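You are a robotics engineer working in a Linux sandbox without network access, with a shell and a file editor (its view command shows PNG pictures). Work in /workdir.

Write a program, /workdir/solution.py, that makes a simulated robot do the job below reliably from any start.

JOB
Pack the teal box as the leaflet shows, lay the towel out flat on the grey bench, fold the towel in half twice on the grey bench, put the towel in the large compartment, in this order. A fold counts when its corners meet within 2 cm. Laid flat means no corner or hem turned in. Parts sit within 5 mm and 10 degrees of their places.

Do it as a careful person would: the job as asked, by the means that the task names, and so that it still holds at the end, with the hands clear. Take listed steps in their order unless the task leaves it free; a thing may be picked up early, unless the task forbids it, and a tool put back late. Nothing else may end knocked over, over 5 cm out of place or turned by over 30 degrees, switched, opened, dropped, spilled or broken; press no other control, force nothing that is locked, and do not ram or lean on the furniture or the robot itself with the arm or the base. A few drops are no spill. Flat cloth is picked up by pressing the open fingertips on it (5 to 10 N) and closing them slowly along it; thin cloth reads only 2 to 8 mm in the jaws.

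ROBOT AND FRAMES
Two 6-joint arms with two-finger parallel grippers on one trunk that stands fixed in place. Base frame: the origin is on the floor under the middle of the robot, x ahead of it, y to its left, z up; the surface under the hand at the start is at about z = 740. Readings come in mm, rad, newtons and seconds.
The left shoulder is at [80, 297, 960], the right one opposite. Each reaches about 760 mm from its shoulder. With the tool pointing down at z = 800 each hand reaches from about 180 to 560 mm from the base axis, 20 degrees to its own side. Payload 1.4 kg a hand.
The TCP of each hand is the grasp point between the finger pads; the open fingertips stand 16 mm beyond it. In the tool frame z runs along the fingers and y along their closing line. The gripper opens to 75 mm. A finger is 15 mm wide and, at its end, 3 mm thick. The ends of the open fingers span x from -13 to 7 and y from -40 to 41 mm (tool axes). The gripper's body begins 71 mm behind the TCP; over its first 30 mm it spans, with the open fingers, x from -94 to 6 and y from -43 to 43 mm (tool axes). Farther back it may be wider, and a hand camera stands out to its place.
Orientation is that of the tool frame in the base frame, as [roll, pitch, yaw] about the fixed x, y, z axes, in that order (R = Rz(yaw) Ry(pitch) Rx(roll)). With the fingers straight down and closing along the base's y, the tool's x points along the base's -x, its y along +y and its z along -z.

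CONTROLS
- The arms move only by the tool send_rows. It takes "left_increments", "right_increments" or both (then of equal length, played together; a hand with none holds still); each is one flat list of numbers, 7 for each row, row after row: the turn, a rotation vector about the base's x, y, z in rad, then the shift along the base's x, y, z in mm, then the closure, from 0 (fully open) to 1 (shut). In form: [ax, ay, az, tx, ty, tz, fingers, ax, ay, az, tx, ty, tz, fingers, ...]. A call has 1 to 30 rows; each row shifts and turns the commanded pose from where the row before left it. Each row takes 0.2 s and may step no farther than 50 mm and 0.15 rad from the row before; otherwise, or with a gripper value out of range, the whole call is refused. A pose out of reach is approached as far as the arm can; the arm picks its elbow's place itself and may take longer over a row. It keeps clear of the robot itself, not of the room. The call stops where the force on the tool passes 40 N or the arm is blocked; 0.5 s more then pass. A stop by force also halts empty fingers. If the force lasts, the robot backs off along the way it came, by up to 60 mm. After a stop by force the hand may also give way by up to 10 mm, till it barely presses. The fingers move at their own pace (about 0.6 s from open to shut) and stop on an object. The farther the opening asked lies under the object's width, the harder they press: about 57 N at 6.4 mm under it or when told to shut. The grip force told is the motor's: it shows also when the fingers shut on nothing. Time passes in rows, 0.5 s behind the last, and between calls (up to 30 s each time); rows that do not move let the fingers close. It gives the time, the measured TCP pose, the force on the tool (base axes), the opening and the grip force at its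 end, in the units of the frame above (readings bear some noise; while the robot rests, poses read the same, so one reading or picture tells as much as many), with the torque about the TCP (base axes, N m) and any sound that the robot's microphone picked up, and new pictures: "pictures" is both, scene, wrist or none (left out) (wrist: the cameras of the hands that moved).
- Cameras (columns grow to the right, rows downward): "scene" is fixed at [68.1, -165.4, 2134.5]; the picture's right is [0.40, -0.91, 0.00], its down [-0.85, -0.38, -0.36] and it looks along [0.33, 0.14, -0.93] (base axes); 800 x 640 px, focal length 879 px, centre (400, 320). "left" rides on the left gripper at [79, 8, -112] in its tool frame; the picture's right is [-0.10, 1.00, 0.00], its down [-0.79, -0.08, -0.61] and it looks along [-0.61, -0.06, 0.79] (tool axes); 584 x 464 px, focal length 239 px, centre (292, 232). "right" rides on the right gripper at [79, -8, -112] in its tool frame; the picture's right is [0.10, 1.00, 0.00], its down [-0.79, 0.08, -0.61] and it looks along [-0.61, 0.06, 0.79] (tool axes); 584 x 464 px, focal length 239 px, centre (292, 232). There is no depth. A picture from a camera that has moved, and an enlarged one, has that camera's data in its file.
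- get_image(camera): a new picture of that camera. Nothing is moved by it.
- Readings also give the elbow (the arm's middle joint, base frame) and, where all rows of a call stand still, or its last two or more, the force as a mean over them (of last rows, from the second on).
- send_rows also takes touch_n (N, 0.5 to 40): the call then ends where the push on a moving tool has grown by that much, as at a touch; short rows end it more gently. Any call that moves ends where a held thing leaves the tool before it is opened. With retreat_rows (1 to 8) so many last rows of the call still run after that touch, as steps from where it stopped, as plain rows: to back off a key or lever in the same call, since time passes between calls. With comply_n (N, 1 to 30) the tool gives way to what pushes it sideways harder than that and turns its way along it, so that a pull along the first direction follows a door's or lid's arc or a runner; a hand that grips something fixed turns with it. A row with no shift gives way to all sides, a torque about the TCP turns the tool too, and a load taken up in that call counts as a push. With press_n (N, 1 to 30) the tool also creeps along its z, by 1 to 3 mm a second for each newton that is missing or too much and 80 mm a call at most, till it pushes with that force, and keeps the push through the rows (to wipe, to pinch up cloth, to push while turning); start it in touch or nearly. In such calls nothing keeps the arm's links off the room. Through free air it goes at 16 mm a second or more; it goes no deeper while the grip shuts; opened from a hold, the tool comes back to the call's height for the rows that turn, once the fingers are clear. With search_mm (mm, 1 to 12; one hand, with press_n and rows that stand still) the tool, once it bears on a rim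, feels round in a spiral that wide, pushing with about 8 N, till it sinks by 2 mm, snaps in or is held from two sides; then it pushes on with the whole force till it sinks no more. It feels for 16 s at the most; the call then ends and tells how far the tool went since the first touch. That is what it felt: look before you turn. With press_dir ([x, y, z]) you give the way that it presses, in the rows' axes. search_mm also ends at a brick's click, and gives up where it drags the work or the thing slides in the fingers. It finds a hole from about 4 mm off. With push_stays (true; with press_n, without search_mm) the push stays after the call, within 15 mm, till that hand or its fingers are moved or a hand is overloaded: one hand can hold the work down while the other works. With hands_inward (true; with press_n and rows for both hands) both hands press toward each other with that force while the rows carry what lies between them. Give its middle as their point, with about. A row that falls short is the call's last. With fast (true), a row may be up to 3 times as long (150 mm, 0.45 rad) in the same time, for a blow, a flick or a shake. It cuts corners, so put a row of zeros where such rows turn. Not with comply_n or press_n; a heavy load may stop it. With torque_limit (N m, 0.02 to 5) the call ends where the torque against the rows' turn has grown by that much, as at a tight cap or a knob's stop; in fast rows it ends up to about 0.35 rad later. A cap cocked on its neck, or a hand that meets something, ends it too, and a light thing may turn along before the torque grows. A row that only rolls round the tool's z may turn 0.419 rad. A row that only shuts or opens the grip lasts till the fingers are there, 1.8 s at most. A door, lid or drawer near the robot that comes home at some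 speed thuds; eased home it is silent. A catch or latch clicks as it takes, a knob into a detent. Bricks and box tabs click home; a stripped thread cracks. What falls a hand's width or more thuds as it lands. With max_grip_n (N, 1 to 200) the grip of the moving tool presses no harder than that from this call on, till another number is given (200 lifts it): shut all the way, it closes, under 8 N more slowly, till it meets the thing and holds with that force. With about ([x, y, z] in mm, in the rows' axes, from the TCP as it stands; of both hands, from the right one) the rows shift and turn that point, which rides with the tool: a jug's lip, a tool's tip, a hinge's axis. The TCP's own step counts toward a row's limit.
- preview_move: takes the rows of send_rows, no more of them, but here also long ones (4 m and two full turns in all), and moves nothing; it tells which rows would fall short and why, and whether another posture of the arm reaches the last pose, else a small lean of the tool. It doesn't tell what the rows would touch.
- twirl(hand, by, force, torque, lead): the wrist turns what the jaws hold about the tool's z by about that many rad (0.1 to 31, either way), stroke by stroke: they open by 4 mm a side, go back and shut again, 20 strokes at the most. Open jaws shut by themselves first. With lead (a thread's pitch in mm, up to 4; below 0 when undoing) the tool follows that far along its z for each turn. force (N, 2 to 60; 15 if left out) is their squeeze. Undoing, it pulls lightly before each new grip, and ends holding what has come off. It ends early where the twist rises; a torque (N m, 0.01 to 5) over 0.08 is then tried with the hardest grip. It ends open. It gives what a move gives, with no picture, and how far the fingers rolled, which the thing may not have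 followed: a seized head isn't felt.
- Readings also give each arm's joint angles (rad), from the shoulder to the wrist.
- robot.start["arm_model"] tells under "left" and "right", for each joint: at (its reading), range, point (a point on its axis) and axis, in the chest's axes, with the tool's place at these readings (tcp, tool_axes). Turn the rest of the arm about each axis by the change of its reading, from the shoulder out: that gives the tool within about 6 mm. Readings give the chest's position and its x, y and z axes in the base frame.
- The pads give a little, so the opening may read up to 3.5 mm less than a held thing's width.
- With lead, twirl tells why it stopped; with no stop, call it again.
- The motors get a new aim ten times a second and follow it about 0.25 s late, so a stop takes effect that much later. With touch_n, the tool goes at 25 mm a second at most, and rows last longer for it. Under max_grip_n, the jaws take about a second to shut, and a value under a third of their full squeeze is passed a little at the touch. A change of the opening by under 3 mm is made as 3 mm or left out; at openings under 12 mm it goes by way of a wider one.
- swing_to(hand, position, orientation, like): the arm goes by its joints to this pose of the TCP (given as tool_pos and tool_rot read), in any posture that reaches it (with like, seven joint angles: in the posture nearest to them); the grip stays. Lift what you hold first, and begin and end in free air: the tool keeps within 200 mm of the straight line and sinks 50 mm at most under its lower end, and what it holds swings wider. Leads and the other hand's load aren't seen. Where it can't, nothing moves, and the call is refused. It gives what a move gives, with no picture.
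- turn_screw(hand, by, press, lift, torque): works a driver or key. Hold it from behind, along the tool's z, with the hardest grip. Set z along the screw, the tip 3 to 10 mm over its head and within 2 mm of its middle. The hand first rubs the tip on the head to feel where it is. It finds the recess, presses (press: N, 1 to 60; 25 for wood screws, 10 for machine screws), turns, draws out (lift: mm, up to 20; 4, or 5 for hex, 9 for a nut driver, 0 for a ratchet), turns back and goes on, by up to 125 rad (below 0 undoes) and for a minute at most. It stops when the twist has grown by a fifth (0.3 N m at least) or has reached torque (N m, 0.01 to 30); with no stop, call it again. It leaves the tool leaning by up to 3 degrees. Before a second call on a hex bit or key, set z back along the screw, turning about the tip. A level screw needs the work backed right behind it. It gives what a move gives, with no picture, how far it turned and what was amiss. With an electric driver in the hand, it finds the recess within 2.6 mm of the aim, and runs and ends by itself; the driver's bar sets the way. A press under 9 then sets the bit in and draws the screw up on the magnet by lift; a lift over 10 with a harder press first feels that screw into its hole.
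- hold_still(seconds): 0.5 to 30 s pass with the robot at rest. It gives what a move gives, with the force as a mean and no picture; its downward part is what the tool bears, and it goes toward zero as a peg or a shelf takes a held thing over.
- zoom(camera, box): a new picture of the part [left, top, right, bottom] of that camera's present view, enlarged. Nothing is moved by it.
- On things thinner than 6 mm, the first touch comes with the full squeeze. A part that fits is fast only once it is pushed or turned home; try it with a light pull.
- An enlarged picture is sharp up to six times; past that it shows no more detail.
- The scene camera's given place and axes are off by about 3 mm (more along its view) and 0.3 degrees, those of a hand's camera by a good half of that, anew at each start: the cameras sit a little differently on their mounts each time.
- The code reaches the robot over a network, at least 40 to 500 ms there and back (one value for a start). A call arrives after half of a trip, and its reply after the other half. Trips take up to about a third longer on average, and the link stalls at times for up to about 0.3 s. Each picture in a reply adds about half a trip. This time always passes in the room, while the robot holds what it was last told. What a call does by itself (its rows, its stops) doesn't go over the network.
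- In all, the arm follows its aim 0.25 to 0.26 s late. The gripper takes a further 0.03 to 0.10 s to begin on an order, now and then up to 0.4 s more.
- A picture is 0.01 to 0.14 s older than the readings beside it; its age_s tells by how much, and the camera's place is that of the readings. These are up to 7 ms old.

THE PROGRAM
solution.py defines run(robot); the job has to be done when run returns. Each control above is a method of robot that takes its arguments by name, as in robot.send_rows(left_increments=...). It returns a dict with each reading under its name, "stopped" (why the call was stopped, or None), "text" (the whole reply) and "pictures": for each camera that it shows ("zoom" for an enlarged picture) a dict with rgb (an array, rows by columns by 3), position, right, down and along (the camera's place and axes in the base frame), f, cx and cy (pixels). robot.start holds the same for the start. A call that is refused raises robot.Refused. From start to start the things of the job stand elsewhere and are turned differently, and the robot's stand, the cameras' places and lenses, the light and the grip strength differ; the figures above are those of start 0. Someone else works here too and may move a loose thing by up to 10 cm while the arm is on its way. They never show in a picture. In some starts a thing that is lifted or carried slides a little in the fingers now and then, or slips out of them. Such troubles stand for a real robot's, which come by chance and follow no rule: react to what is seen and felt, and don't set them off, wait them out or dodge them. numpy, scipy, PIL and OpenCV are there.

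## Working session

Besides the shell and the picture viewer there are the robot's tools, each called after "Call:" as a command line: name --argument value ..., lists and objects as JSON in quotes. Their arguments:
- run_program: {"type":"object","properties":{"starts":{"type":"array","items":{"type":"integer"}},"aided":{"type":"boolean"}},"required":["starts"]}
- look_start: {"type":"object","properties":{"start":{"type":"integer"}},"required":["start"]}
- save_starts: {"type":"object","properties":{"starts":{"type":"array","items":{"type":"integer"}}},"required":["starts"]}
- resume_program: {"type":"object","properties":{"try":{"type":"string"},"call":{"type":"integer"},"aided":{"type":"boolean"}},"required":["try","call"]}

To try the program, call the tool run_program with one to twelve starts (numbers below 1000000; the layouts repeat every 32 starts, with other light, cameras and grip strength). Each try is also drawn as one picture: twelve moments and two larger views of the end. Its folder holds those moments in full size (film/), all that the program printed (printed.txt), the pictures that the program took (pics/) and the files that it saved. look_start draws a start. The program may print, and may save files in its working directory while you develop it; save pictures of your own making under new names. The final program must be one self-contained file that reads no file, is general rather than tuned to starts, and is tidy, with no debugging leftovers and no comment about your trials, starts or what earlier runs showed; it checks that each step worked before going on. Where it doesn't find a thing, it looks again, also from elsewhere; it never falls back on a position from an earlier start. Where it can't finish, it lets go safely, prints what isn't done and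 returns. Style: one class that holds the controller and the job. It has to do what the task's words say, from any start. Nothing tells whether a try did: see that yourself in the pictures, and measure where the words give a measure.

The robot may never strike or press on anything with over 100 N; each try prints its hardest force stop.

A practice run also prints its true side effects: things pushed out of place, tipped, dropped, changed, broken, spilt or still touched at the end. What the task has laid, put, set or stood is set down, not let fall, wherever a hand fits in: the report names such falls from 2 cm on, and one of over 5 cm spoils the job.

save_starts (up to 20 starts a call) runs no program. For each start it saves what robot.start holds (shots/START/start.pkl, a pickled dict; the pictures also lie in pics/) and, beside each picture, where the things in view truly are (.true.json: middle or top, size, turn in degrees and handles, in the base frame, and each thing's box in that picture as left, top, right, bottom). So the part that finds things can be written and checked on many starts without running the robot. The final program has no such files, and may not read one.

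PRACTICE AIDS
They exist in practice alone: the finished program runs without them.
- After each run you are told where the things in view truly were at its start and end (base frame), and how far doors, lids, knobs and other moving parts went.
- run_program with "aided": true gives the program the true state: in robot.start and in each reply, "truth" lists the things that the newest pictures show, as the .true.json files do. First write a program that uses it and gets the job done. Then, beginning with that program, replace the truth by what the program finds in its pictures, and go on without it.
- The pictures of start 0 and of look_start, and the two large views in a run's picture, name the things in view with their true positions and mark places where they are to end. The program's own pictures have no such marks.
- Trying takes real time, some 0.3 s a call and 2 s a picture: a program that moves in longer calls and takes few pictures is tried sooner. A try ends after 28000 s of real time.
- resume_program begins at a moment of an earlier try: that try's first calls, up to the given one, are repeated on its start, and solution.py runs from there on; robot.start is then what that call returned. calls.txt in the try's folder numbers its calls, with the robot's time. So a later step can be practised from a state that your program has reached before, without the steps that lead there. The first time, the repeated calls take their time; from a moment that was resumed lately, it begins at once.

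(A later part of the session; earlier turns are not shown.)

```bash
cd /workdir; cat src/g_pack.py src/d_plan.py; cat dev/om.py
```

```text
    # ------------------------------------------------------------ packing

    def goal(self, thing):
        if thing is self.inlay:
            return self.box.pose @ pose((SMALL_X, 0, FLOOR + SIZES['inlay'][2] / 2))
        kind, x, y = LEAFLET[thing.name]
        return self.inlay.pose @ pose((x, y, (SIZES[kind][2] - SIZES['inlay'][2]) / 2))

    def is_seated(self, thing):
        """Whether a thing is in its recess; a part that is halfway in slides home by itself."""
        error = np.linalg.inv(self.goal(thing)) @ thing.pose
        turn = np.arccos(np.clip(abs(error[2, 2]), 0, 1))
        if thing.kind != 'bottle':
            along = error[0, 0] if thing is self.inlay else abs(error[0, 0])
            turn = max(turn, np.arccos(np.clip(along, -1, 1)))
        self.note('seat', thing.name, error[:3, 3], turn / DEG)  #dbg
        height, angle = (5, 3 * DEG) if thing is self.inlay else (10, 8 * DEG)
        return np.hypot(*error[:2, 3]) < 4.5 and abs(error[2, 3]) < height and turn < angle

    def relays(self, thing, heights, upright):
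        """Free places to set a thing down on the way, so as to take a better hold of it."""
        half = np.array(SIZES[thing.kind]) / 2
        if thing is self.inlay:
            ways = [level_pose(0, 0, half[2], yaw * DEG) for yaw in range(0, 360, 30)]
            states = [self.box.pose @ level_pose(DIVIDER_X, side * 84, BOX_SIZE[2] + half[2], yaw)
                      for side in (-1, 1) for yaw in (-np.pi / 2, np.pi / 2)]
        else:
            ways = [way for way in resting_poses(thing.kind) if way[2, 2] > 0.5 or not upright]
            states = [self.box.pose @ shifted(way, (LARGE_X + x, y, FLOOR))
                      for way in ways for x in (-40, 30) for y in (-40, 40)]
        body = np.array(list(itertools.product(*(np.linspace(-h, h, 2 + int(h / 9)) for h in half))))
        taken = np.where(self.ground, grown(heights, 12), np.inf)
        spots = np.argwhere(taken[::14, ::14] <= BENCH) * 14 * MAP_CELL + MAP_CORNER
        states += [shifted(way, (x, y, BENCH)) for way in ways for x, y in spots
                   if x > PLATE_FRONT + 80]
        return [state for state in states
                if heights_at(taken if state[2, 3] < BENCH + half.max() + 1 and self.support(*state[:2, 3]) == BENCH
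                              else heights, transform(state, body)).max()
                <= transform(state, body)[:, 2].min() + 1]

    def plan(self, thing, barred):
        """The first move of the cheapest way to bring a thing to its place.

        The first states are the thing's pose and, as the closing fingers turn a soap square to
        them, poses a little askew from it. The goal follows, then places to regrasp from.
        """
        options = grasps(thing.kind)
        heights = height_map(self.known(), self.cloth, thing)
        maps = [(heights, 1.0, np.inf), (grown(heights, 2.5), 1.0, 8.0),
                (grown(heights, 7.5), 2.5, 1.5)]
        skews = np.array([0, 12, -12, 24, -24] if thing.kind == 'soap' else [0]) * DEG
        for effort, limit in enumerate((5, 20, np.inf)):
            states = [nudged(thing.pose, np.r_[UP * skew, 0, 0, 0]) for skew in skews]
            states += [self.goal(thing)] + (self.relays(thing, heights, effort == 1) if effort else [])
            costs, twins = (np.concatenate(part, 1) for part in zip(*(
                grasp_costs(arm, states, thing.kind, options, maps, SPARE)
                for arm in self.arms.values())))
            costs[:len(skews)] += [[5 * abs(skew) + 3 * self.tries[thing.name, skew]] for skew in skews]
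            for state, column in barred:
                costs[state, column] = np.inf
            total, route = cheapest_route(costs, np.tile([3 + g.cost for g in options], 2), len(skews))
            self.note('plan', thing.name, len(states), total - 3, route and [(HANDS[c // len(options)], int(c % len(options)), int(a), states[b][:3, 3].round().tolist(), round(heading(states[b][:, 0]) / DEG)) for c, a, b in route])  #dbg
            if total - 3 < limit:
                column, source, state = route[0]
                grasp = options[column % len(options)]
                before = np.linalg.inv(states[source]) @ twins[source, column]
                return Record(arm=self.arms[HANDS[column // len(options)]], key=(source, column),
                              skew=np.r_[UP * skews[source], 0, 0, 0], grasp=before @ grasp.tool,
                              width=grasp.width, final=state == len(skews),
                              place=twins[state, column] @ np.linalg.inv(before))
        raise Setback(f'no hand reaches the {thing.name}')

    def plan_in_reach(self, thing):
        """A move that the robot's own preview accepts as well."""
        barred = set()
        while True:
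            move = self.plan(thing, barred)
            margin = np.array([-6, 0, -3]) * (len(barred) < 16)
            target = nudged(thing.pose, move.skew) @ move.grasp
            above = shifted(target, lift_of(target))
            path = self.route(move.arm, above)
            path = path[::max(len(path) // 8, 1)] + [above, target, shifted(target, margin)]
            if self.feasible(move.arm, path):
                return move
            barred.add(move.key)

    def pick(self, thing, move):
        arm, grasp, width, meant = move.arm, move.grasp, move.width, thing.pose
        arm.opening = min(width + SPARE + 6 * (thing is self.inlay) + 30 * abs(move.skew[2]), OPEN)
        target = nudged(thing.pose, move.skew) @ grasp
        lift = lift_of(target)
        self.travel({arm.hand: shifted(target, lift)})
        resting = np.abs(thing.pose[2, :3]).max() > 0.995
        doubt = spread(0.3, 3, 3, 0.5) if resting else spread(4, 4, 3, 3)
        for share in (0.38, 0.0):
            _, shares = self.look(arm, {thing.name: doubt}, learn=share > 0)
            if shares.get(thing.name, 0) < 0.3 + share / 3 or np.linalg.norm(gap(thing.pose, meant)[3:]) > 9:
                thing.pose = None
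                raise Setback(f'the {thing.name} is not where it was')
            target = shifted(nudged(thing.pose, move.skew) @ grasp, share * lift)
            self.approach(arm, target, 4.0 if share else 2.5, back=0.2 * lift)
        self.set_fingers({arm.hand: 0}, 3, max_grip_n=GRIP_FORCE[thing.kind])
        self.note('grip', arm.width, self.reply[arm.hand + '_gripper_force'])  #dbg
        if not -5 < arm.width - width < 4:
            self.tries[thing.name, move.skew[2]] += 1
            raise Setback(f'the fingers did not get hold of the {thing.name}')
        # The pads centre the thing between them and turn it square to them.
        error = gap(np.linalg.inv(self.tool(arm)) @ target, pose())
        seat = nudged(pose(), error * (0, 1, 0, 1, 0, 1)) @ np.linalg.inv(grasp)
        arm.held = Record(thing=thing, pose=seat, expected=seat, width=arm.width, doubt=JUST_GRIPPED,
                          home=self.tool(arm) @ seat, first=seat)
        self.look(arm)
        arm.held.expected, arm.held.doubt = arm.held.pose, CARRIED
        self.glide(arm, shifted(self.tool(arm), lift), 10)

    def carry_to(self, arm, frame, step=5.0):
        """Bring the held thing to a pose; returns how far it stays off."""
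        self.glide(arm, frame @ np.linalg.inv(arm.held.pose), step)
        return (self.tool(arm) @ arm.held.pose)[:3, 3] - frame[:3, 3]

    def feel_in(self, arm):
        """Let the robot feel round for the recess on whose rim the held part stands."""
        rows = [0, 0, 0, 0, 0, 0, 1 - arm.opening / OPEN] * 3
        self.read(self.robot.send_rows(**{arm.hand + '_increments': rows}, press_n=6,
                                       press_dir=[0, 0, -1], search_mm=5))
        self.anchor(arm)

    def insert(self, arm, thing, turn):
        """Lower the held thing into its place, guided by the hand camera."""
        loose = {'box': SHOVED, 'inlay': spread(0.01, 0.2, 0.5, 0.01)}
        half = np.array(SIZES[thing.kind]) / 2

        def at(height, shift=0.0, lean=0.0):
            tilt = rotation(np.array([3.5, -8, 0]) * lean * DEG)
            return self.goal(thing) @ pose((shift, shift, height) - half, tilt) @ pose(half) @ turn

        if thing is self.inlay:
            # It goes in by one lowered corner, which the box's walls then guide.
            high, low, foot = (54, 3, 1), (38, 3, 1), -half
            stages = [(27, 3, 1), (27, -3.5, 1), (25, -4, 0.7), (23, -4, 0.35), (17, -3), (9, -1.5)]
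        else:
            high, low, foot, stages = (40,), (24,), -half * UP, [(13,)]
        for attempt in range(6):
            for _ in range(4):
                if 'box' not in self.look(arm, loose)[1]:
                    raise Setback('the box is not where it was')
                if np.linalg.norm(gap(thing.pose, at(*high))[3:] * (1, 1, 0.5)) < 6:
                    break
                self.carry_to(arm, at(*high), 10)
            offset = self.approach(arm, at(*low) @ np.linalg.inv(arm.held.pose), 1.3,
                                   transform(arm.held.pose @ np.linalg.inv(turn), foot))
            for stage in stages:
                off = self.carry_to(arm, shifted(at(*stage), offset), 4) + offset
                self.note('stage', stage, off, self.reply[arm.hand + '_ft_force'])  #dbg
                if off[2] > 8:
                    break
            if off[2] > 4 and attempt in (2, 4) and thing is not self.inlay:
                self.feel_in(arm)
                off = (self.tool(arm) @ arm.held.pose)[:3, 3] - at(*stage)[:3, 3]
                self.note('felt', off, self.reply['stopped'], self.reply['text'][-200:].replace('\n', ' '))  #dbg
            if off[2] < 5:
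                off = self.carry_to(arm, at(0), 4)
                self.note('stage', 0, off, self.reply[arm.hand + '_ft_force'])  #dbg
                self.look(arm, loose)
                if np.linalg.norm(gap(thing.pose, at(0))[3:]) < 7 and thing.pose[2, 2] ** 2 > 0.98:
                    return
            self.note('not in', gap(thing.pose, self.goal(thing)))  #dbg
            rise = at(*high)[2, 3] - (self.tool(arm) @ arm.held.pose)[2, 3]
            self.glide(arm, shifted(self.tool(arm), UP * rise), 6)
        raise Setback(f'the {thing.name} does not go into its place')

    def set_down(self, arm, frame):
        self.travel({arm.hand: shifted(frame @ np.linalg.inv(arm.held.pose), UP * HOVER)})
        for height, step in ((16, 10), (0, 4)):
            self.look(arm)
            off = self.carry_to(arm, shifted(frame, UP * height), step)
        if off[2] > 1:
            self.carry_to(arm, shifted(frame, -2 * UP))

    def let_go(self, arm):
        """Open the fingers just enough and draw the hand up."""
        if arm.held:
            arm.held.thing.pose = self.tool(arm) @ arm.held.pose if self.holds(arm) else None
        arm.held = None
        if arm.opening < arm.width - 3:
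            self.set_fingers({arm.hand: arm.width + 11}, 2)
        tool = self.tool(arm)
        if tool[2, 3] < TRAVEL_HEIGHT - 40:
            self.move({arm.hand: line(tool, shifted(tool, lift_of(tool) * 0.3), 6)
                       + line(shifted(tool, lift_of(tool) * 0.3), shifted(tool, lift_of(tool)), 15)})

    def put_back(self, arm):
        """Free a hand; what it still holds goes back to where it came from."""
        for _ in range(2):
            with contextlib.suppress(Setback):
                if self.holds(arm):
                    self.set_down(arm, resting_place(arm.held))
                break
        with contextlib.suppress(Setback):
            self.let_go(arm)

    def advance(self, thing):
        """Make one move with a thing: into its place, or to where that can be done from."""
        move = self.plan_in_reach(thing)
        arm, turn = move.arm, np.linalg.inv(self.goal(thing)) @ move.place
        self.pick(thing, move)
        if not move.final:
            self.set_down(arm, move.place)
            self.let_go(arm)
            return
        self.travel({arm.hand: shifted(move.place @ np.linalg.inv(arm.held.pose), UP * HOVER)})
        self.insert(arm, thing, turn)
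        self.let_go(arm)
        thing.pose, thing.seated = self.goal(thing) @ turn, True
        _, shares = self.look(arm, {'box': SHOVED, thing.name: spread(1.5, 2, 0.7, 3)})
        thing.seated = shares.get(thing.name, 0) > 0.35 and self.is_seated(thing)

    def pack(self):
        """Bring the inlay and then the parts to their places, until a look finds them all there."""
        attempts = collections.Counter()
        while True:
            name = 'box'
            try:
                self.survey()
                missing = [key for key in ('inlay', *LEAFLET) if not self.things[key].seated]
                if not missing:
                    return
                name = min(missing, key=lambda key: (key != 'inlay', attempts[key] // 4))
                for arm in self.arms.values():
                    if not arm.calibrated:
                        self.calibrate(arm)
                        self.survey()
                thing = self.things[name]
                if thing.pose is None and not self.look_around(lambda view: self.find(view, thing)):
                    raise Setback(f'the {name} is not in sight')
                self.advance(thing)
            except Setback as setback:
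                print(setback)
                self.note('SETBACK', setback)  #dbg
                for arm in self.arms.values():
                    self.put_back(arm)
            attempts[name] += 1
            if attempts[name] > 20:
                raise Setback(f'the {name} is not in its place')


# ---------------------------------------------------------------- planning

def grasps(kind):
    """Ways to hold a thing: the tool's pose in its frame, the width met and a cost."""
    found = []
    if kind == 'inlay':
        webs = [(21.5, 0, 0, 18), (21.5, 47, 0, 18), (21.5, -47, 0, 18), (-21.5, 31.5, 0, 18),
                (-21.5, -31.5, 0, 18), (-0.5, 70.5, 90, 15), (-0.5, -70.5, 90, 15)]
        for (x, y, yaw, width), flip, tilt in itertools.product(webs, (0, 180), range(-10, 56, 5)):
            depth = np.interp(tilt, (30, 55), (11, 6.5))
            tip = transform(level_pose(x, y, 10 - depth, (yaw + flip) * DEG),
                            (0.22 * tilt - 2.7, 0, 0))
            tool = tool_pose(tip, (yaw + flip) * DEG, tilt * DEG) @ pose((0, 0, -16))
            found.append((tool, width, abs(y) / 60 + ((tilt - 15) / 22) ** 2))
    else:
        sides = [(0, 26)] if kind == 'bottle' else [(0, 42), (90, 24)]
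        for (yaw, width), tilt in itertools.product(sides, range(-105, 106, 5)):
            height, back = (9, 7) if kind == 'bottle' else (11, 9)
            tool = tool_pose(UP * height, yaw * DEG, tilt * DEG) @ pose((0, 0, -back))
            found.append((tool, width, min(((tilt - 5) / 35) ** 2, 2.0)))
    return [Record(tool=tool, width=width, cost=cost) for tool, width, cost in found]


def symmetries(kind):
    """The turns that leave a thing looking the same."""
    if kind == 'bottle':
        return np.array([level_pose(0, 0, 0, yaw * DEG) for yaw in range(0, 360, 15)])
    flips = [np.pi * axis for axis in np.eye(3)] if kind == 'soap' else []
    return np.array([pose(turn=rotation(turn)) for turn in [np.zeros(3), *flips]])


def map_cells(points):
    return (np.asarray(points)[..., :2] - MAP_CORNER) / MAP_CELL


def heights_at(heights, points):
    cells = np.clip(np.rint(map_cells(points)).astype(int), 0, np.array(MAP_SHAPE) - 1)
    return heights[cells[..., 0], cells[..., 1]]


def grown(heights, margin):
    size = 2 * round(margin / MAP_CELL) + 1
    return cv2.dilate(heights, cv2.getStructuringElement(cv2.MORPH_ELLIPSE, (size, size)))


def footprint(points):
    mask = np.zeros(MAP_SHAPE, np.uint8)
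    cells = np.int32(map_cells(points)[:, ::-1] * 16)
    return cv2.fillConvexPoly(mask, cv2.convexHull(cells), 1, shift=4) > 0


def height_map(things, cloth, but=None, slope=0):
    """Heights of cloth and of the things; a slope keeps the hands off what stands behind."""
    x, y = np.indices(MAP_SHAPE) * MAP_CELL + MAP_CORNER[:, None, None]
    behind = np.max([thing.pose[0, 3] + (170 if thing.kind == 'box' else 50)
                     - (thing.kind != 'box') * np.maximum(np.abs(y - thing.pose[1, 3]) - 110, 0)
                     for thing in things], 0)
    inward = cv2.distanceTransform(np.uint8(cloth), cv2.DIST_L2, 3) * MAP_CELL
    heights = BENCH + np.maximum(2 * (x - behind - slope), np.clip(inward - 12, 0, 50))
    for thing in things:
        for frame, centre, half in solid_blocks(thing) if thing is not but else []:
            corners = transform(frame, block_corners(centre, half))
            heights = np.maximum(heights, footprint(corners) * corners[:, 2].max())
    return heights.astype(np.float32)


def lift_of(tools):
    """The shift from a grasp to the pose above it; it leads away from the robot's plate."""
    forward_share = np.clip((PLATE_FRONT + 75 - tools[..., 0, 3]) / 100, 0, 0.6)
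    return HOVER * np.stack([forward_share, 0 * forward_share, 0 * forward_share + 1], -1)


def grasp_costs(arm, states, kind, options, maps, spare):
    """For each resting pose and grasp the cost, and the symmetric twin of the pose that has it."""
    twins = np.array(states)[:, None] @ symmetries(kind)
    costs = np.full((len(states), len(options), twins.shape[1]), np.inf)
    for j, grasp in enumerate(options):
        tools = twins @ grasp.tool
        where = np.nonzero((np.abs(tools[..., 2, 1]) < 0.35) & (tools[..., 2, 2] < -0.4))
        tools = tools[where]
        above = tools.copy()
        above[:, :3, 3] += lift_of(tools)
        q = joints_for(arm, tools)
        room = np.minimum(slack(arm, q), slack(arm, joints_for(arm, above)))
        keep = room > 2.5 * DEG
        tools, q, room = tools[keep], q[keep], room[keep]
        points = hand_points(grasp.width + spare) @ tools[:, :3, :3].transpose(0, 2, 1)
        points += tools[:, None, :3, 3]
        cost = (np.clip(1 - room / (9 * DEG), 0, 1) ** 2 * 3 + (q[:, 5] / 2.5) ** 2
                + (q[:, 4] - np.pi / 2) ** 2 + 8 * np.abs(tools[:, 2, 1]))
        by_plate = (points[..., 2] > PLATE_BOTTOM) & (points[..., 2] < PLATE_TOP + 20)
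        ahead = np.where(by_plate, points[..., 0] - arm.errors[6] - PLATE_FRONT, np.inf).min(1)
        cost += np.where(ahead < 0, np.inf, np.clip(2 - ahead / 12, 0, 2))
        for heights, lowest, price in maps:
            cost += np.where((points[..., 2] - heights_at(heights, points)).min(1) < lowest, price, 0)
        costs[where[0][keep], j, where[1][keep]] = cost
    return costs.min(2), twins[np.arange(len(states))[:, None], costs.argmin(2)]


def cheapest_route(costs, extras, goal):
    """The moves (column, from, to) to the goal from any state before it; costs is state by column."""
    totals, routes = np.full(len(costs), np.inf), {state: [] for state in range(goal)}
    totals[:goal] = 0
    for _ in range(4):
        leaving = totals[:, None] + costs
        sources = leaving.argmin(0)
        arriving = leaving.min(0) + costs + extras
        earlier = dict(routes)
        for state in np.nonzero(arriving.min(1) < totals)[0]:
            column = arriving[state].argmin()
            routes[state] = earlier[sources[column]] + [(column, sources[column], state)]
        totals = np.minimum(totals, arriving.min(1))
    return totals[goal], routes.get(goal)


def resting_place(held):
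    """Where to put a held thing back. If it has swivelled far in the fingers it goes down on an
    edge, so that the hand keeps nearly the lean that it had room for."""
    swivel = gap(held.home @ np.linalg.inv(held.first) @ held.pose, held.home)[:3]
    excess = unit(swivel) * max(np.linalg.norm(swivel) - 10 * DEG, 0)
    frame = nudged(held.home, np.r_[excess, 0, 0, 0])
    corners = block_corners((0, 0, 0), np.array(SIZES[held.thing.kind]) / 2)
    before, after = (transform(state, corners)[:, 2].min() for state in (held.home, frame))
    return shifted(frame, UP * (before - after))
"""om.py run cols width [t0 t1 [suffix regex]] -> t.jpg of ov/*.jpg"""
import sys,glob,cv2,numpy as np,os,re
a=sys.argv; d=sorted(glob.glob('/workdir/runs/'+a[1]+'*'))[-1]; cols,w=int(a[2]),int(a[3])
fs=sorted(glob.glob(d+'/ov/*.jpg')); t0,t1=(float(a[4]),float(a[5])) if len(a)>5 else (0,1e9); pat=a[6] if len(a)>6 else '[a-z]'
fs=[f for f in fs if t0<=float(re.match(r'\d+\.?\d*',os.path.basename(f))[0])<=t1 and re.search(pat+r'\.jpg',f)]
ims=[cv2.resize(cv2.imread(f),(w,int(w*.68)),interpolation=cv2.INTER_AREA) for f in fs]
while len(ims)%cols: ims.append(ims[0]*0)
cv2.imwrite('/workdir/dev/t.jpg',np.vstack([np.hstack(ims[i:i+cols]) for i in range(0,len(ims),cols)]),[1,88]); print(d,len(fs))
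```

```bash
cd /workdir; sed -n 1,40p runs/051_start18/log.txt | cut -c1-260; sed -n 176,215p runs/051_start18/log.txt | cut -c1-260; python dev/om.py 051_start24 4 480 720 1030 t
```

```text
9 find box 0.14
9 track box 468 0.89 [488.8 383.  740. ] [-0.2  0.  -0. ]
9 track box 468 0.97 [489.  383.1 739.4] [ 0.2  0.1 -0.6]
9 track box 468 0.99 [489.  383.2 740. ] [-0.   0.1 -0. ]
9 track inlay 372 0.35 [595.5 388.1 754. ] [5.  4.8 0. ]
9 find inlay 0.88
9 track inlay 419 1.0 [653.2 136.7 750. ] [ 0.8 -0.8 -0. ]
9 find red 0.67
9 track red 161 1.0 [316.2  91.2 772. ] [ 0.3 -0.3  0. ]
9 find green 0.54
9 track green 147 0.94 [489.9 115.6 772. ] [-0.1 -0.1  0. ]
9 find blue 0.52
9 track blue 154 0.94 [443.2 215.4 772. ] [-0.4  0.   0. ]
9 find orange 0.69
9 track orange 159 0.92 [368.1 143.9 772. ] [-0.2 -0.5  0. ]
9 find cream 0.82
9 track cream 131 1.0 [350.1 214.5 762. ] [ 0.4 -0.5 -0. ]
9 find pink 0.78
9 track pink 131 1.0 [548.8 191.5 762. ] [ 0.1 -0.1 -0. ]
9 find purple 0.74
9 track purple 131 1.0 [427.  113.5 762. ] [-0.4  0.1 -0. ]
22 halt None ["row 13 (row 13: the arm would meet the robot's body; short by 13.0 mm and 0.052 rad)"]
25 halt None ["row 1 (row 1: the arm would meet the robot's body; short by 14.0 mm and 0.07 rad)"]
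27 halt None ["row 1 (row 1: the arm would meet the robot's body; short by 18.0 mm and 0.07 rad)"]
29 halt None ["row 1 (row 1: the arm would meet the robot's body; short by 19.0 mm and 0.07 rad)"]
32 halt None ["row 1 (row 1: the arm would meet the robot's body; short by 18.0 mm and 0.07 rad)"]
33 SETBACK the arm does not reach that far
38 track box 468 0.99 [489.  383.1 740. ] [ 0.  -0.1 -0. ]
38 track inlay 368 0.34 [595.4 387.9 754. ] [5.  4.7 0. ]
38 track inlay 419 1.0 [653.2 136.7 750. ] [-0.  -0.1 -0. ]
38 track red 161 1.0 [316.2  91.2 772. ] [ 0.  -0.1  0. ]
38 track green 147 0.94 [489.9 115.5 772. ] [ 0.  -0.1  0. ]
38 track blue 154 0.94 [443.2 215.4 772. ] [ 0.  -0.1  0. ]
38 track orange 159 1.0 [368.2 144.  772. ] [0.1 0.1 0. ]
38 track cream 131 1.0 [350.1 214.4 762. ] [-0.1 -0.1 -0. ]
38 track pink 131 1.0 [548.8 191.5 762. ] [-0. -0. -0.]
38 track purple 131 1.0 [427.  113.5 762. ] [-0. -0. -0.]
42 halt None ["row 14 (row 14: the arm would meet the robot's body; short by 25.0 mm and 0.122 rad)"]
45 halt None ["row 1 (row 1: the arm would meet the robot's body; short by 29.0 mm and 0.122 rad)"]
47 halt None ["row 1 (row 1: the arm would meet the robot's body; short by 28.0 mm and 0.122 rad)"]
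211 track green 147 0.96 [489.9 115.6 772. ] [-0.   0.1  0. ]
211 track blue 154 0.94 [443.2 215.4 772. ] [-0.  0.  0.]
211 track orange 159 0.94 [368.1 143.9 772. ] [-0.1 -0.1  0. ]
211 track cream 131 1.0 [350.1 214.5 762. ] [-0.   0.2 -0. ]
211 track pink 131 1.0 [548.8 191.5 762. ] [-0.   0.1 -0. ]
211 track purple 131 1.0 [427.  113.5 762. ] [-0.  0. -0.]
215 halt None ["row 13 (row 13: the arm would meet the robot's body; short by 4.0 mm and 0.017 rad)"]
217 halt None ["row 1 (row 1: the arm would meet the robot's body; short by 13.0 mm and 0.052 rad)"]
220 halt None ["row 1 (row 1: the arm would meet the robot's body; short by 31.0 mm and 0.14 rad)"]
222 halt None ["row 1 (row 1: the arm would meet the robot's body; short by 29.0 mm and 0.122 rad)"]
224 halt None ["row 1 (row 1: the arm would meet the robot's body; short by 28.0 mm and 0.105 rad)"]
225 SETBACK the arm does not reach that far
230 track box 468 0.99 [489.  383.1 740. ] [ 0.  -0.1 -0. ]
230 track inlay 372 0.36 [595.5 388.  754. ] [5.  4.8 0. ]
230 track inlay 419 1.0 [653.2 136.7 750. ] [-0.  -0.1 -0. ]
230 track red 161 1.0 [316.3  91.2 772. ] [-0.  -0.1  0. ]
230 track green 147 0.95 [489.9 115.5 772. ] [-0.  -0.1  0. ]
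230 track blue 154 0.93 [443.2 215.4 772. ] [ 0. -0.  0.]
230 track orange 159 1.0 [368.2 144.  772. ] [0.1 0.1 0. ]
230 track cream 131 0.99 [350.1 214.4 762. ] [-0.  -0.1 -0. ]
230 track pink 131 1.0 [548.9 191.4 762. ] [ 0.1 -0.  -0. ]
230 track purple 131 1.0 [427.  113.5 762. ] [ 0. -0. -0.]
236 look left [-0.3 -2.4  0.2 -5.8  6.   0.7] {'box': (468, 0.66), 'inlay': (355, 0.96), 'red': (113, 1.0), 'green': (97, 0.99), 'blue': (105, 1.0), 'orange': (113, 1.0), 'cream': (163, 1.0), 'pink': (91, 0.86), 'purple': (87, 0.96)}
236 errors [ -0.1  -0.3  -0.1  -1.9   0.1   0.1 -11.5   6.3   0.    0.4   0.3  -0.4] [0.7 0.7 0.8 1.  0.6 0.6 2.7 2.6 3.6 1.7 1.7 1.7]
243 look left [ 0.1  0.2 -0.2  3.1 -1.4  1.2] {'box': (339, 0.52), 'inlay': (391, 0.91), 'green': (113, 1.0), 'blue': (76, 0.95), 'orange': (59, 1.0), 'cream': (22, 0.3), 'pink': (117, 0.99), 'purple': (96, 0.81)}
243 errors [  0.3  -0.5   0.1  -2.    0.3   0.3 -10.3   6.8   0.7   0.6   0.8  -0.7] [0.3 0.2 0.8 0.8 0.3 0.3 2.  2.4 3.5 1.6 1.5 1.6]
249 look left [ 0.1 -0.3 -0.   4.  -4.  -0.5] {'inlay': (250, 1.0), 'red': (121, 1.0), 'green': (119, 1.0), 'blue': (135, 0.99), 'orange': (143, 0.96), 'cream': (131, 1.0), 'pink': (134, 1.0), 'purple': (117, 0.89)}
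249 errors [  0.2  -0.4  -0.   -2.    0.4   0.2 -10.    3.4  -1.2   0.2   3.   -2. ] [0.2 0.2 0.8 0.8 0.2 0.3 1.4 1.5 3.4 1.1 1.1 1.4]
257 look left [-0.1 -0.1  0.   1.7 -0.4  0.7] {'box': (356, 0.9), 'inlay': (67, 1.0), 'green': (35, 1.0), 'blue': (119, 1.0), 'cream': (110, 1.0), 'pink': (132, 1.0)}
257 errors [ 0.2 -0.4 -0.1 -1.9  0.3  0.2 -9.2  3.7 -1.5  0.5  2.4 -2.5] [0.2 0.2 0.8 0.8 0.2 0.2 1.1 1.2 3.2 0.8 0.8 1.2]
262 look left [ 0.3 -0.1  0.3  0.6 -0.1  0.5] {'box': (392, 0.54), 'inlay': (356, 0.92), 'red': (116, 0.99), 'green': (82, 1.0), 'blue': (82, 1.0), 'orange': (89, 0.99), 'cream': (164, 1.0), 'pink': (150, 1.0), 'purple': (155, 0.99)}
262 errors [ 0.1 -0.4 -0.1 -1.9  0.3  0.2 -9.1  3.2 -1.4  0.3  2.4 -2.5] [0.1 0.2 0.6 0.7 0.1 0.2 1.  1.  2.9 0.7 0.7 1.1]
269 track box 468 0.99 [489.  383.2 740. ] [-0.   0.1 -0. ]
269 track inlay 372 0.36 [595.5 388.1 754. ] [5.  4.8 0. ]
269 track inlay 419 1.0 [653.2 136.7 750. ] [ 0.   0.1 -0. ]
269 track red 161 1.0 [316.3  91.2 772. ] [-0.   0.1  0. ]
269 track green 147 0.95 [489.9 115.6 772. ] [0.  0.1 0. ]
269 track blue 154 0.94 [443.2 215.4 772. ] [-0.  0.  0.]
269 track orange 159 0.94 [368.1 143.9 772. ] [-0.1 -0.1  0. ]
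269 track cream 131 1.0 [350.1 214.6 762. ] [-0.   0.2 -0. ]
/workdir/runs/051_start24 7
```

View /workdir/dev/t.jpg

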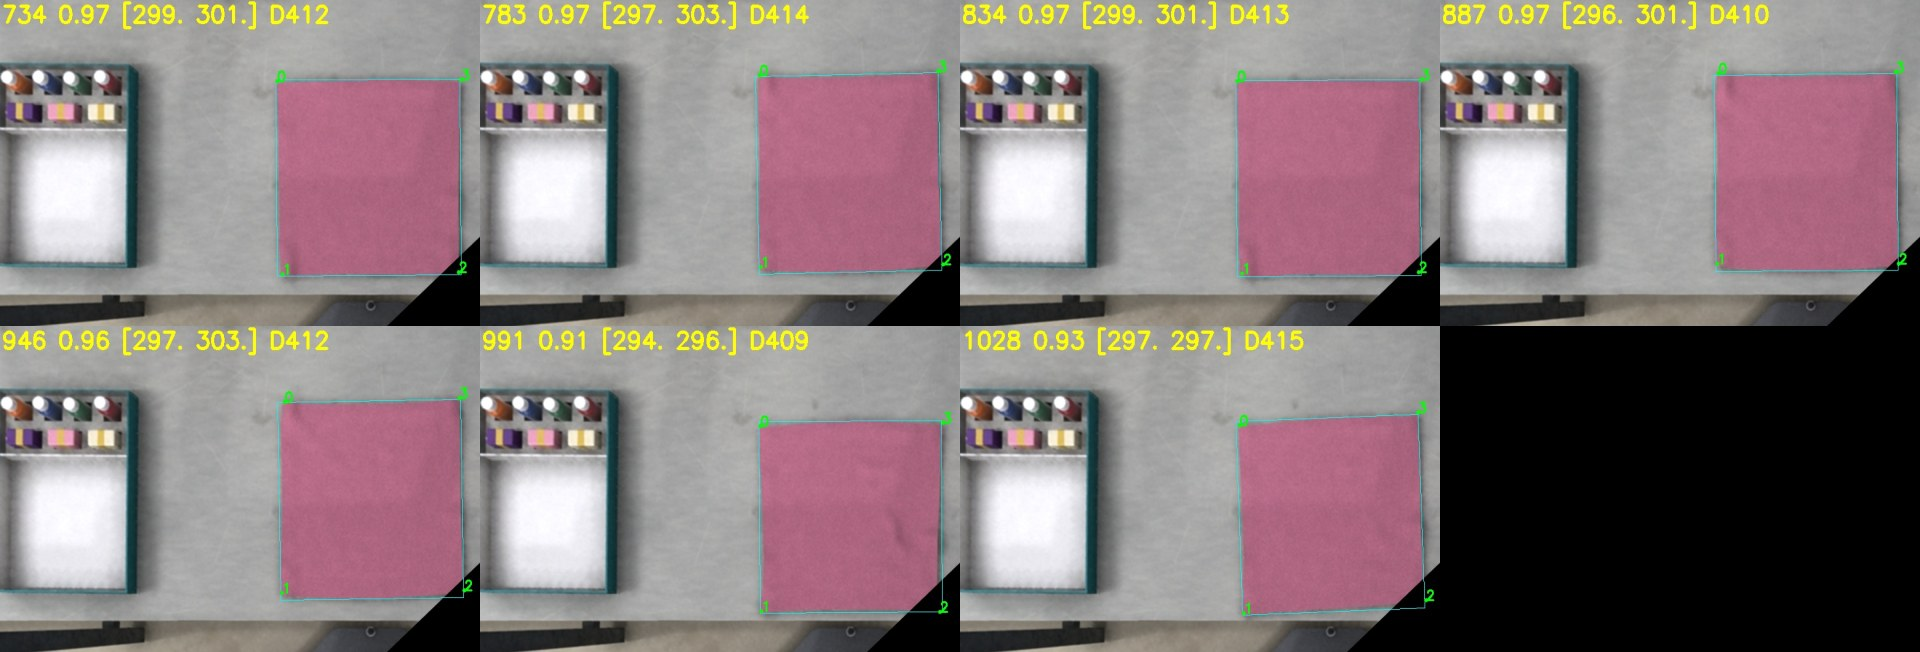

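```bash
cd /workdir; cat src/f_see.py
```

```text
    # ------------------------------------------------------------ seeing

    def scene_view(self, points=None):
        """A picture of the scene camera, enlarged so that it just holds the points."""
        if points is None:
            view = self.scene = make_view(self.robot.get_image(camera='scene')['pictures']['scene'])
        else:
            pixels, whole = project(self.scene, points), self.scene.size
            size = whole * np.clip(((pixels.max(0) - pixels.min(0)) / whole).max(), 1 / 6, 1)
            low = np.clip((pixels.max(0) + pixels.min(0) - size) / 2, 0, whole - size)
            reply = self.robot.zoom(camera='scene', box=[round(v) for v in (*low, *(low + size))])
            view = make_view(reply['pictures']['zoom'], self.scene.gains)
            self.truth = reply.get('truth')  #dbg
        view.pose[2, 3] += self.scene_lift
        return view

    def known(self, but=None):
        return [thing for thing in self.things.values() if thing.pose is not None and thing is not but]

    def relocate(self, thing, frame):
        """Note a thing's new pose; what is seated in it goes along."""
        for other in self.known(thing):
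            if other.seated and thing in (self.box, self.inlay):
                other.pose = frame @ np.linalg.inv(thing.pose) @ other.pose
        thing.pose = frame

    def support(self, x, y):
        """The level that a part rests on at this place, or None off the bench."""
        local = transform(np.linalg.inv(self.box.pose), (x, y, BENCH))
        if local[1] > BOX_SIZE[1] / 2 + 60 or not PLATE_FRONT - 30 < x < self.box.pose[0, 3] + 430:
            return None
        if (np.abs(local[:2]) > np.array(BOX_SIZE[:2]) / 2).any():
            return BENCH
        return BENCH + FLOOR + SIZES['inlay'][2] * (self.inlay.seated and local[0] > DIVIDER_X)

    def track(self, view, thing, frame, doubt, tries=1):
        """Fit a thing near the given pose; returns the share of its edges found, and its pose."""
        blocks = [block for other in self.known(thing) for block in solid_blocks(other)]
        reach = np.clip(8 * view.focal / np.linalg.norm(frame[:3, 3] - view.pose[:3, 3]), 5, 14)
        fit = register(view, [new_thing(thing.name, thing.kind, frame)], [doubt], blocks=blocks,
                       reach=reach, tries=tries)
        self.note('track', thing.name, fit.counts[0], fit.shares[0], fit.poses[0][:3, 3], gap(fit.poses[0], frame)[3:])  #dbg
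        return fit.shares[0] * (fit.counts[0] >= 25), fit.poses[0]

    def sightings(self, view, thing):
        """Fits of a thing in a picture: where it was, then where it may have got to."""
        if thing.pose is not None:
            yield self.track(view, thing, thing.pose, spread(0.01, 2, 2, 0.01))
        if thing.kind == 'box':
            score, frame = detect_box(view)
        elif thing.kind == 'inlay':
            score, frame = max((detect_inlay(view, BENCH + lift) for lift in (0, BOX_SIZE[2])),
                               key=lambda match: match[0])
        else:
            score, frame = detect_part(view, thing, self.support)
        self.note('find', thing.name, float(score))  #dbg
        if score > (0.4 if thing.kind == 'inlay' else 0.1):
            yield self.track(view, thing, frame, spread(0.01, 5, 4, 0.01), 3)
            if thing is not self.box:
                share, frame = self.track(view, thing, frame, spread(15, 8, 6, 10), 25)
                yield share - 0.15, frame

    def find(self, view, thing):
        """Look for a thing in a picture, and note its pose if it is there."""
        best, found = 0.4 if thing.kind in ('box', 'inlay') else 0.55, None
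        for share, frame in self.sightings(view, thing):
            if share > best:
                best, found = share + 0.05, frame
            if best > 0.85:
                break
        if found is not None and thing.pose is None:
            thing.pose = found
        elif found is not None:
            self.relocate(thing, found)
        return found is not None

    def confirm(self, view, thing):
        """Whether the picture shows a thing in its place."""
        if thing is self.box or not (thing is self.inlay or self.inlay.seated):
            return False
        share, frame = self.track(view, thing, self.goal(thing), spread(0.01, 1, 1, 0.01))
        if share > (0.5 if thing.seated else 0.8):
            thing.pose, thing.seated = frame, True
        return share > (0.5 if thing.seated else 0.8)

    def find_box(self):
        """Find the box, and by its size in the picture how high the scene camera truly is."""
        if not self.look_around(lambda view: self.find(view, self.box)):
            raise Setback('the teal box is not in sight')
        view = self.scene_view(transform(self.box.pose, block_corners((0, 0, 20), (200, 150, 30))))
        share, frame = self.track(view, self.box, self.box.pose, spread(0.01, 1, 6, 6), 4)
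        if share > 0.7:
            self.scene_lift += BENCH - frame[2, 3]
            self.box.pose = shifted(frame, UP * (BENCH - frame[2, 3]))
            self.scene_view()
        self.site = self.box.pose[:2, 3]

    def survey(self):
        """With the arms aside, find where everything is now."""
        self.park()
        if self.box.pose is None:
            self.find_box()
        area = block_corners((65, -200, 30), (255, 320, 30))
        view = self.scene_view(transform(self.box.pose, area))
        lost = []
        for thing in self.things.values():
            if not self.confirm(view, thing) and not self.find(view, thing):
                lost += [] if thing.seated else [thing]
            elif thing.seated:
                thing.seated = self.is_seated(thing)
        if lost:
            whole = self.scene_view()
            lost = [thing for thing in lost if not self.find(whole, thing)]
        if self.box in lost:
            raise Setback('the teal box is not in sight')
        for thing in lost:
            thing.pose = None
        self.cloth = cloth_map(view, 'towel', self.known())
        self.ground |= footprint(np.vstack([
            transform(frame, block_corners(centre, half)) for thing in self.known()
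            for frame, centre, half in solid_blocks(thing)]))

    def camera(self, arm, errors):
        return self.modelled_tool(arm, errors) @ pose(errors[9:]) @ arm.mount

    def hand_view(self, arm, gains=None):
        reply = self.robot.get_image(camera=arm.hand)
        view = make_view(reply['pictures'][arm.hand], gains)
        self.truth = reply.get('truth')  #dbg
        view.pose = self.tool(arm) @ pose(arm.errors[9:]) @ arm.mount
        ride(view, hand_blocks(self.tool(arm), arm.width))
        return view

    def look(self, arm, loose=None, learn=False, tries=1):
        """Correct the tool's pose by what its camera sees, and the poses of the loose things.

        Returns the picture and, for each thing in it, the share of its edges that was found.
        """
        view, loose = self.hand_view(arm), loose or {}
        if arm.held:
            self.see_hold(arm, view)
        view.pose = self.camera(arm, arm.errors)
        slopes = jacobian(lambda errors: self.camera(arm, errors), arm.errors)
        doubt = slopes @ arm.doubt @ slopes.T + spread(0.3, 0.3, 1.0, 0.8)
        things = self.known(arm.held and arm.held.thing)
        spreads = [loose.get(thing.name, spread(0.01, 0.15, 0.4, 0.01) if thing.kind in ('box', 'inlay')
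                             else spread(0.3, 1.5, 0.7, 0.5)) for thing in things]
        for tries in (tries, tries + 8):
            fit = register(view, things, spreads, doubt, reach=8 if tries == 1 else 14, tries=tries)
            if (fit.shares > 0.45)[fit.counts >= 25].all():
                break
        shares = {thing.name: share for thing, share, count in zip(things, fit.shares, fit.counts)
                  if count >= 25}
        self.note('look', arm.hand, fit.step / np.r_[DEG, DEG, DEG, 1, 1, 1], {t.name: (int(c), round(float(s), 2)) for t, s, c in zip(things, fit.shares, fit.counts) if c})  #dbg
        if fit.shares @ fit.counts < max(0.4 * fit.counts.sum(), 50):
            return view, {}
        view.pose = nudged(view.pose, fit.step)
        if learn:
            gain = arm.doubt @ slopes.T @ np.linalg.inv(doubt)
            arm.errors = arm.errors + gain @ fit.step
            arm.doubt = arm.doubt - gain @ (doubt - fit.covariance) @ gain.T
        tool = view.pose @ np.linalg.inv(pose(arm.errors[9:]) @ arm.mount)
        arm.residual = np.linalg.inv(self.modelled_tool(arm, arm.errors)) @ tool
        for thing, frame in zip(things, fit.poses):
            if thing.name in loose and shares.get(thing.name, 0) > 0.3:
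                self.relocate(thing, frame)
        if arm.held:
            arm.held.thing.pose = tool @ arm.held.pose
        self.overlay(view, self.known())  #dbg
        return view, shares

    def overlay(self, view, things):  #dbg
        import os, pickle; os.makedirs('ov', exist_ok=True)  #dbg
        name = f"ov/{self.reply['t']:06.1f}"  #dbg
        T = {t['name'].split()[0]: t for t in self.truth or [] if t['name'].endswith(('bottle', 'soap', 'inlay'))}  #dbg
        for a in self.arms.values():  #dbg
            if a.held and a.held.thing.name in T and 'foam' in T and self.inlay.seated:  #dbg
                h = a.held.thing; self.note('TRUE', h.name, h.pose[:3, 3] - self.inlay.pose[:3, 3] - np.subtract(T[h.name]['centre'], T['foam']['centre']), T[h.name]['centre'][2], T[h.name]['tilt'], np.degrees(np.arccos(abs(h.pose[2, 2]))))  #dbg
        im = cv2.resize(np.uint8(np.clip(view.image[:, :, ::-1] * 1.15, 0, 255)), None, fx=2, fy=2)  #dbg
        for t in things:  #dbg
            blocks = [b for o in things if o is not t for b in solid_blocks(o)] + [(view.pose @ f, c, h) for f, c, h in view.riders[:7]]  #dbg
            for p, d, c in outlines(t, view):  #dbg
                for u in project(view, p[~hidden(p, view.pose[:3, 3], blocks)]):  #dbg
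                    if np.abs(u).max() < 2000: cv2.circle(im, tuple(np.int32(u * 32 + 8)), 12, (0, 255, 255), -1, shift=4)  #dbg
        cv2.imwrite(name + '.jpg', im)  #dbg

    @staticmethod
    def holds(arm):
        return arm.held is not None and abs(arm.width - arm.held.width) < 6

    def see_hold(self, arm, view):
        """Measure how the held thing sits in the fingers; it may have slid."""
        held, tool = arm.held, self.tool(arm)
        if not self.holds(arm):
            raise Setback(f'the {held.thing.name} slipped out of the fingers')
        thing = new_thing(held.thing.name, held.thing.kind, tool @ held.expected)
        blocks = [block for other in self.known(held.thing) for block in solid_blocks(other)]
        fit = register(view, [thing], [held.doubt], blocks=blocks)
        self.note('hold', fit.counts[0], fit.shares[0], gap(fit.poses[0], thing.pose) / np.r_[DEG, DEG, DEG, 1, 1, 1], arm.width)  #dbg
        if fit.shares[0] < 0.6:
            swivel = np.r_[tool[:3, 1], np.cross(tool[:3, 1], thing.pose[:3, 3] - tool[:3, 3])]
            loose = held.doubt + np.outer(swivel, swivel) * (9 * DEG) ** 2 + spread(0, 0, 0, 7)
            slid = register(view, [thing], [loose], blocks=blocks, tries=14)
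            self.note('slid?', slid.counts[0], slid.shares[0], gap(slid.poses[0], thing.pose) / np.r_[DEG, DEG, DEG, 1, 1, 1], slid.score, fit.score)  #dbg
            if slid.shares[0] > max(fit.shares[0] + 0.25, 0.55) and slid.score > fit.score + 15:
                fit, held.expected = slid, np.linalg.inv(tool) @ slid.poses[0]
        if fit.shares[0] > 0.4:
            held.pose = np.linalg.inv(tool) @ fit.poses[0]
        thing.pose = tool @ held.pose
        ride(view, [(frame, centre, np.add(half, 1.5)) for frame, centre, half in solid_blocks(thing)])

    def lookouts(self, arm, spots):
        """Tool poses, in reach and above everything, from which the camera sees one of the spots."""
        found, far = [], 450 if self.box.pose is None else self.box.pose[0, 3] + 150
        for spot, turn, tilt in itertools.product(spots, range(-60, 61, 30), (-10, 10, 30, 45)):
            yaw = heading(spot - arm.base) + turn * DEG
            sight = tool_pose((0, 0, 0), yaw, (tilt + 20) * DEG)[:3, 2]
            tool = tool_pose(spot, yaw, tilt * DEG)
            tool = shifted(tool, -270 * sight - tool[:3, :3] @ arm.mount[:3, 3])
            tool[2, 3] = max(tool[2, 3], TRAVEL_HEIGHT + 10)
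            if PLATE_FRONT + 100 < tool[0, 3] < far and slack(arm, joints_for(arm, tool)) > 8 * DEG:
                found.append(tool)
        return found

    def calibrate(self, arm, pictures=5):
        """Learn how far the arm's readings are off, from the poses where that is least known."""
        def doubt_at(tool):
            posed = Record(**{**vars(arm), 'q': joints_for(arm, tool), 'command': joints_for(arm, tool)})
            slopes = jacobian(lambda errors: self.camera(posed, errors), arm.errors)
            return np.diag(slopes @ arm.doubt @ slopes.T) @ np.repeat([150 ** 2, 1], 3)

        def in_sight(tool):
            view = Record(pose=tool @ arm.mount, focal=1.0, centre=np.zeros(2))
            slopes = project(view, marks)
            return np.sum((np.abs(slopes[:, 0]) < 1.1) & (-0.9 < slopes[:, 1]) & (slopes[:, 1] < -0.15)
                          & (np.linalg.norm(marks - view.pose[:3, 3], axis=1) < 450))

        marks = [thing.pose[:3, 3] for thing in self.known() if thing is not self.box]
        marks = np.vstack([marks, transform(self.box.pose, along_outline(
            rectangle(0, 0, *BOX_SIZE), 100)[0])])
        tools = sorted(self.lookouts(arm, marks), key=in_sight, reverse=True)
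        tools = [tool for tool in tools if in_sight(tool) >= 0.4 * in_sight(tools[0])]
        learned = 0
        for _ in range(min(pictures + 4, len(tools))):
            choice = np.argmax([doubt_at(tool) for tool in tools]) if learned else 0
            self.travel({arm.hand: tools.pop(choice)})
            learned += bool(self.look(arm, learn=True, tries=(16, 4, 2, 1)[min(learned, 3)])[1])
            self.note('errors', arm.errors / np.r_[[DEG] * 6, [1] * 6], np.sqrt(np.diag(arm.doubt)) / np.r_[[DEG] * 6, [1] * 6])  #dbg
            if learned == pictures:
                break
        if not learned:
            raise Setback(f'the {arm.hand} hand camera does not find the box')
        arm.calibrated = True

    def look_around(self, sought):
        """What sought finds in a whole picture of the scene or, failing that, of a hand camera."""
        found = sought(self.scene_view())
        for hand, x, y in itertools.product(HANDS, (300, 500), (-100, 100, 300)):
            if found:
                break
            arm = self.arms[hand]
            tools = self.lookouts(arm, [np.array([x, y * SIDES[hand], BENCH])])
            if tools:
                self.park([other for other in HANDS if other != hand])
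                self.travel({hand: max(tools, key=lambda tool: slack(arm, joints_for(arm, tool)))})
                found = sought(self.hand_view(arm, arm.gains))
        self.park()
        return found
```

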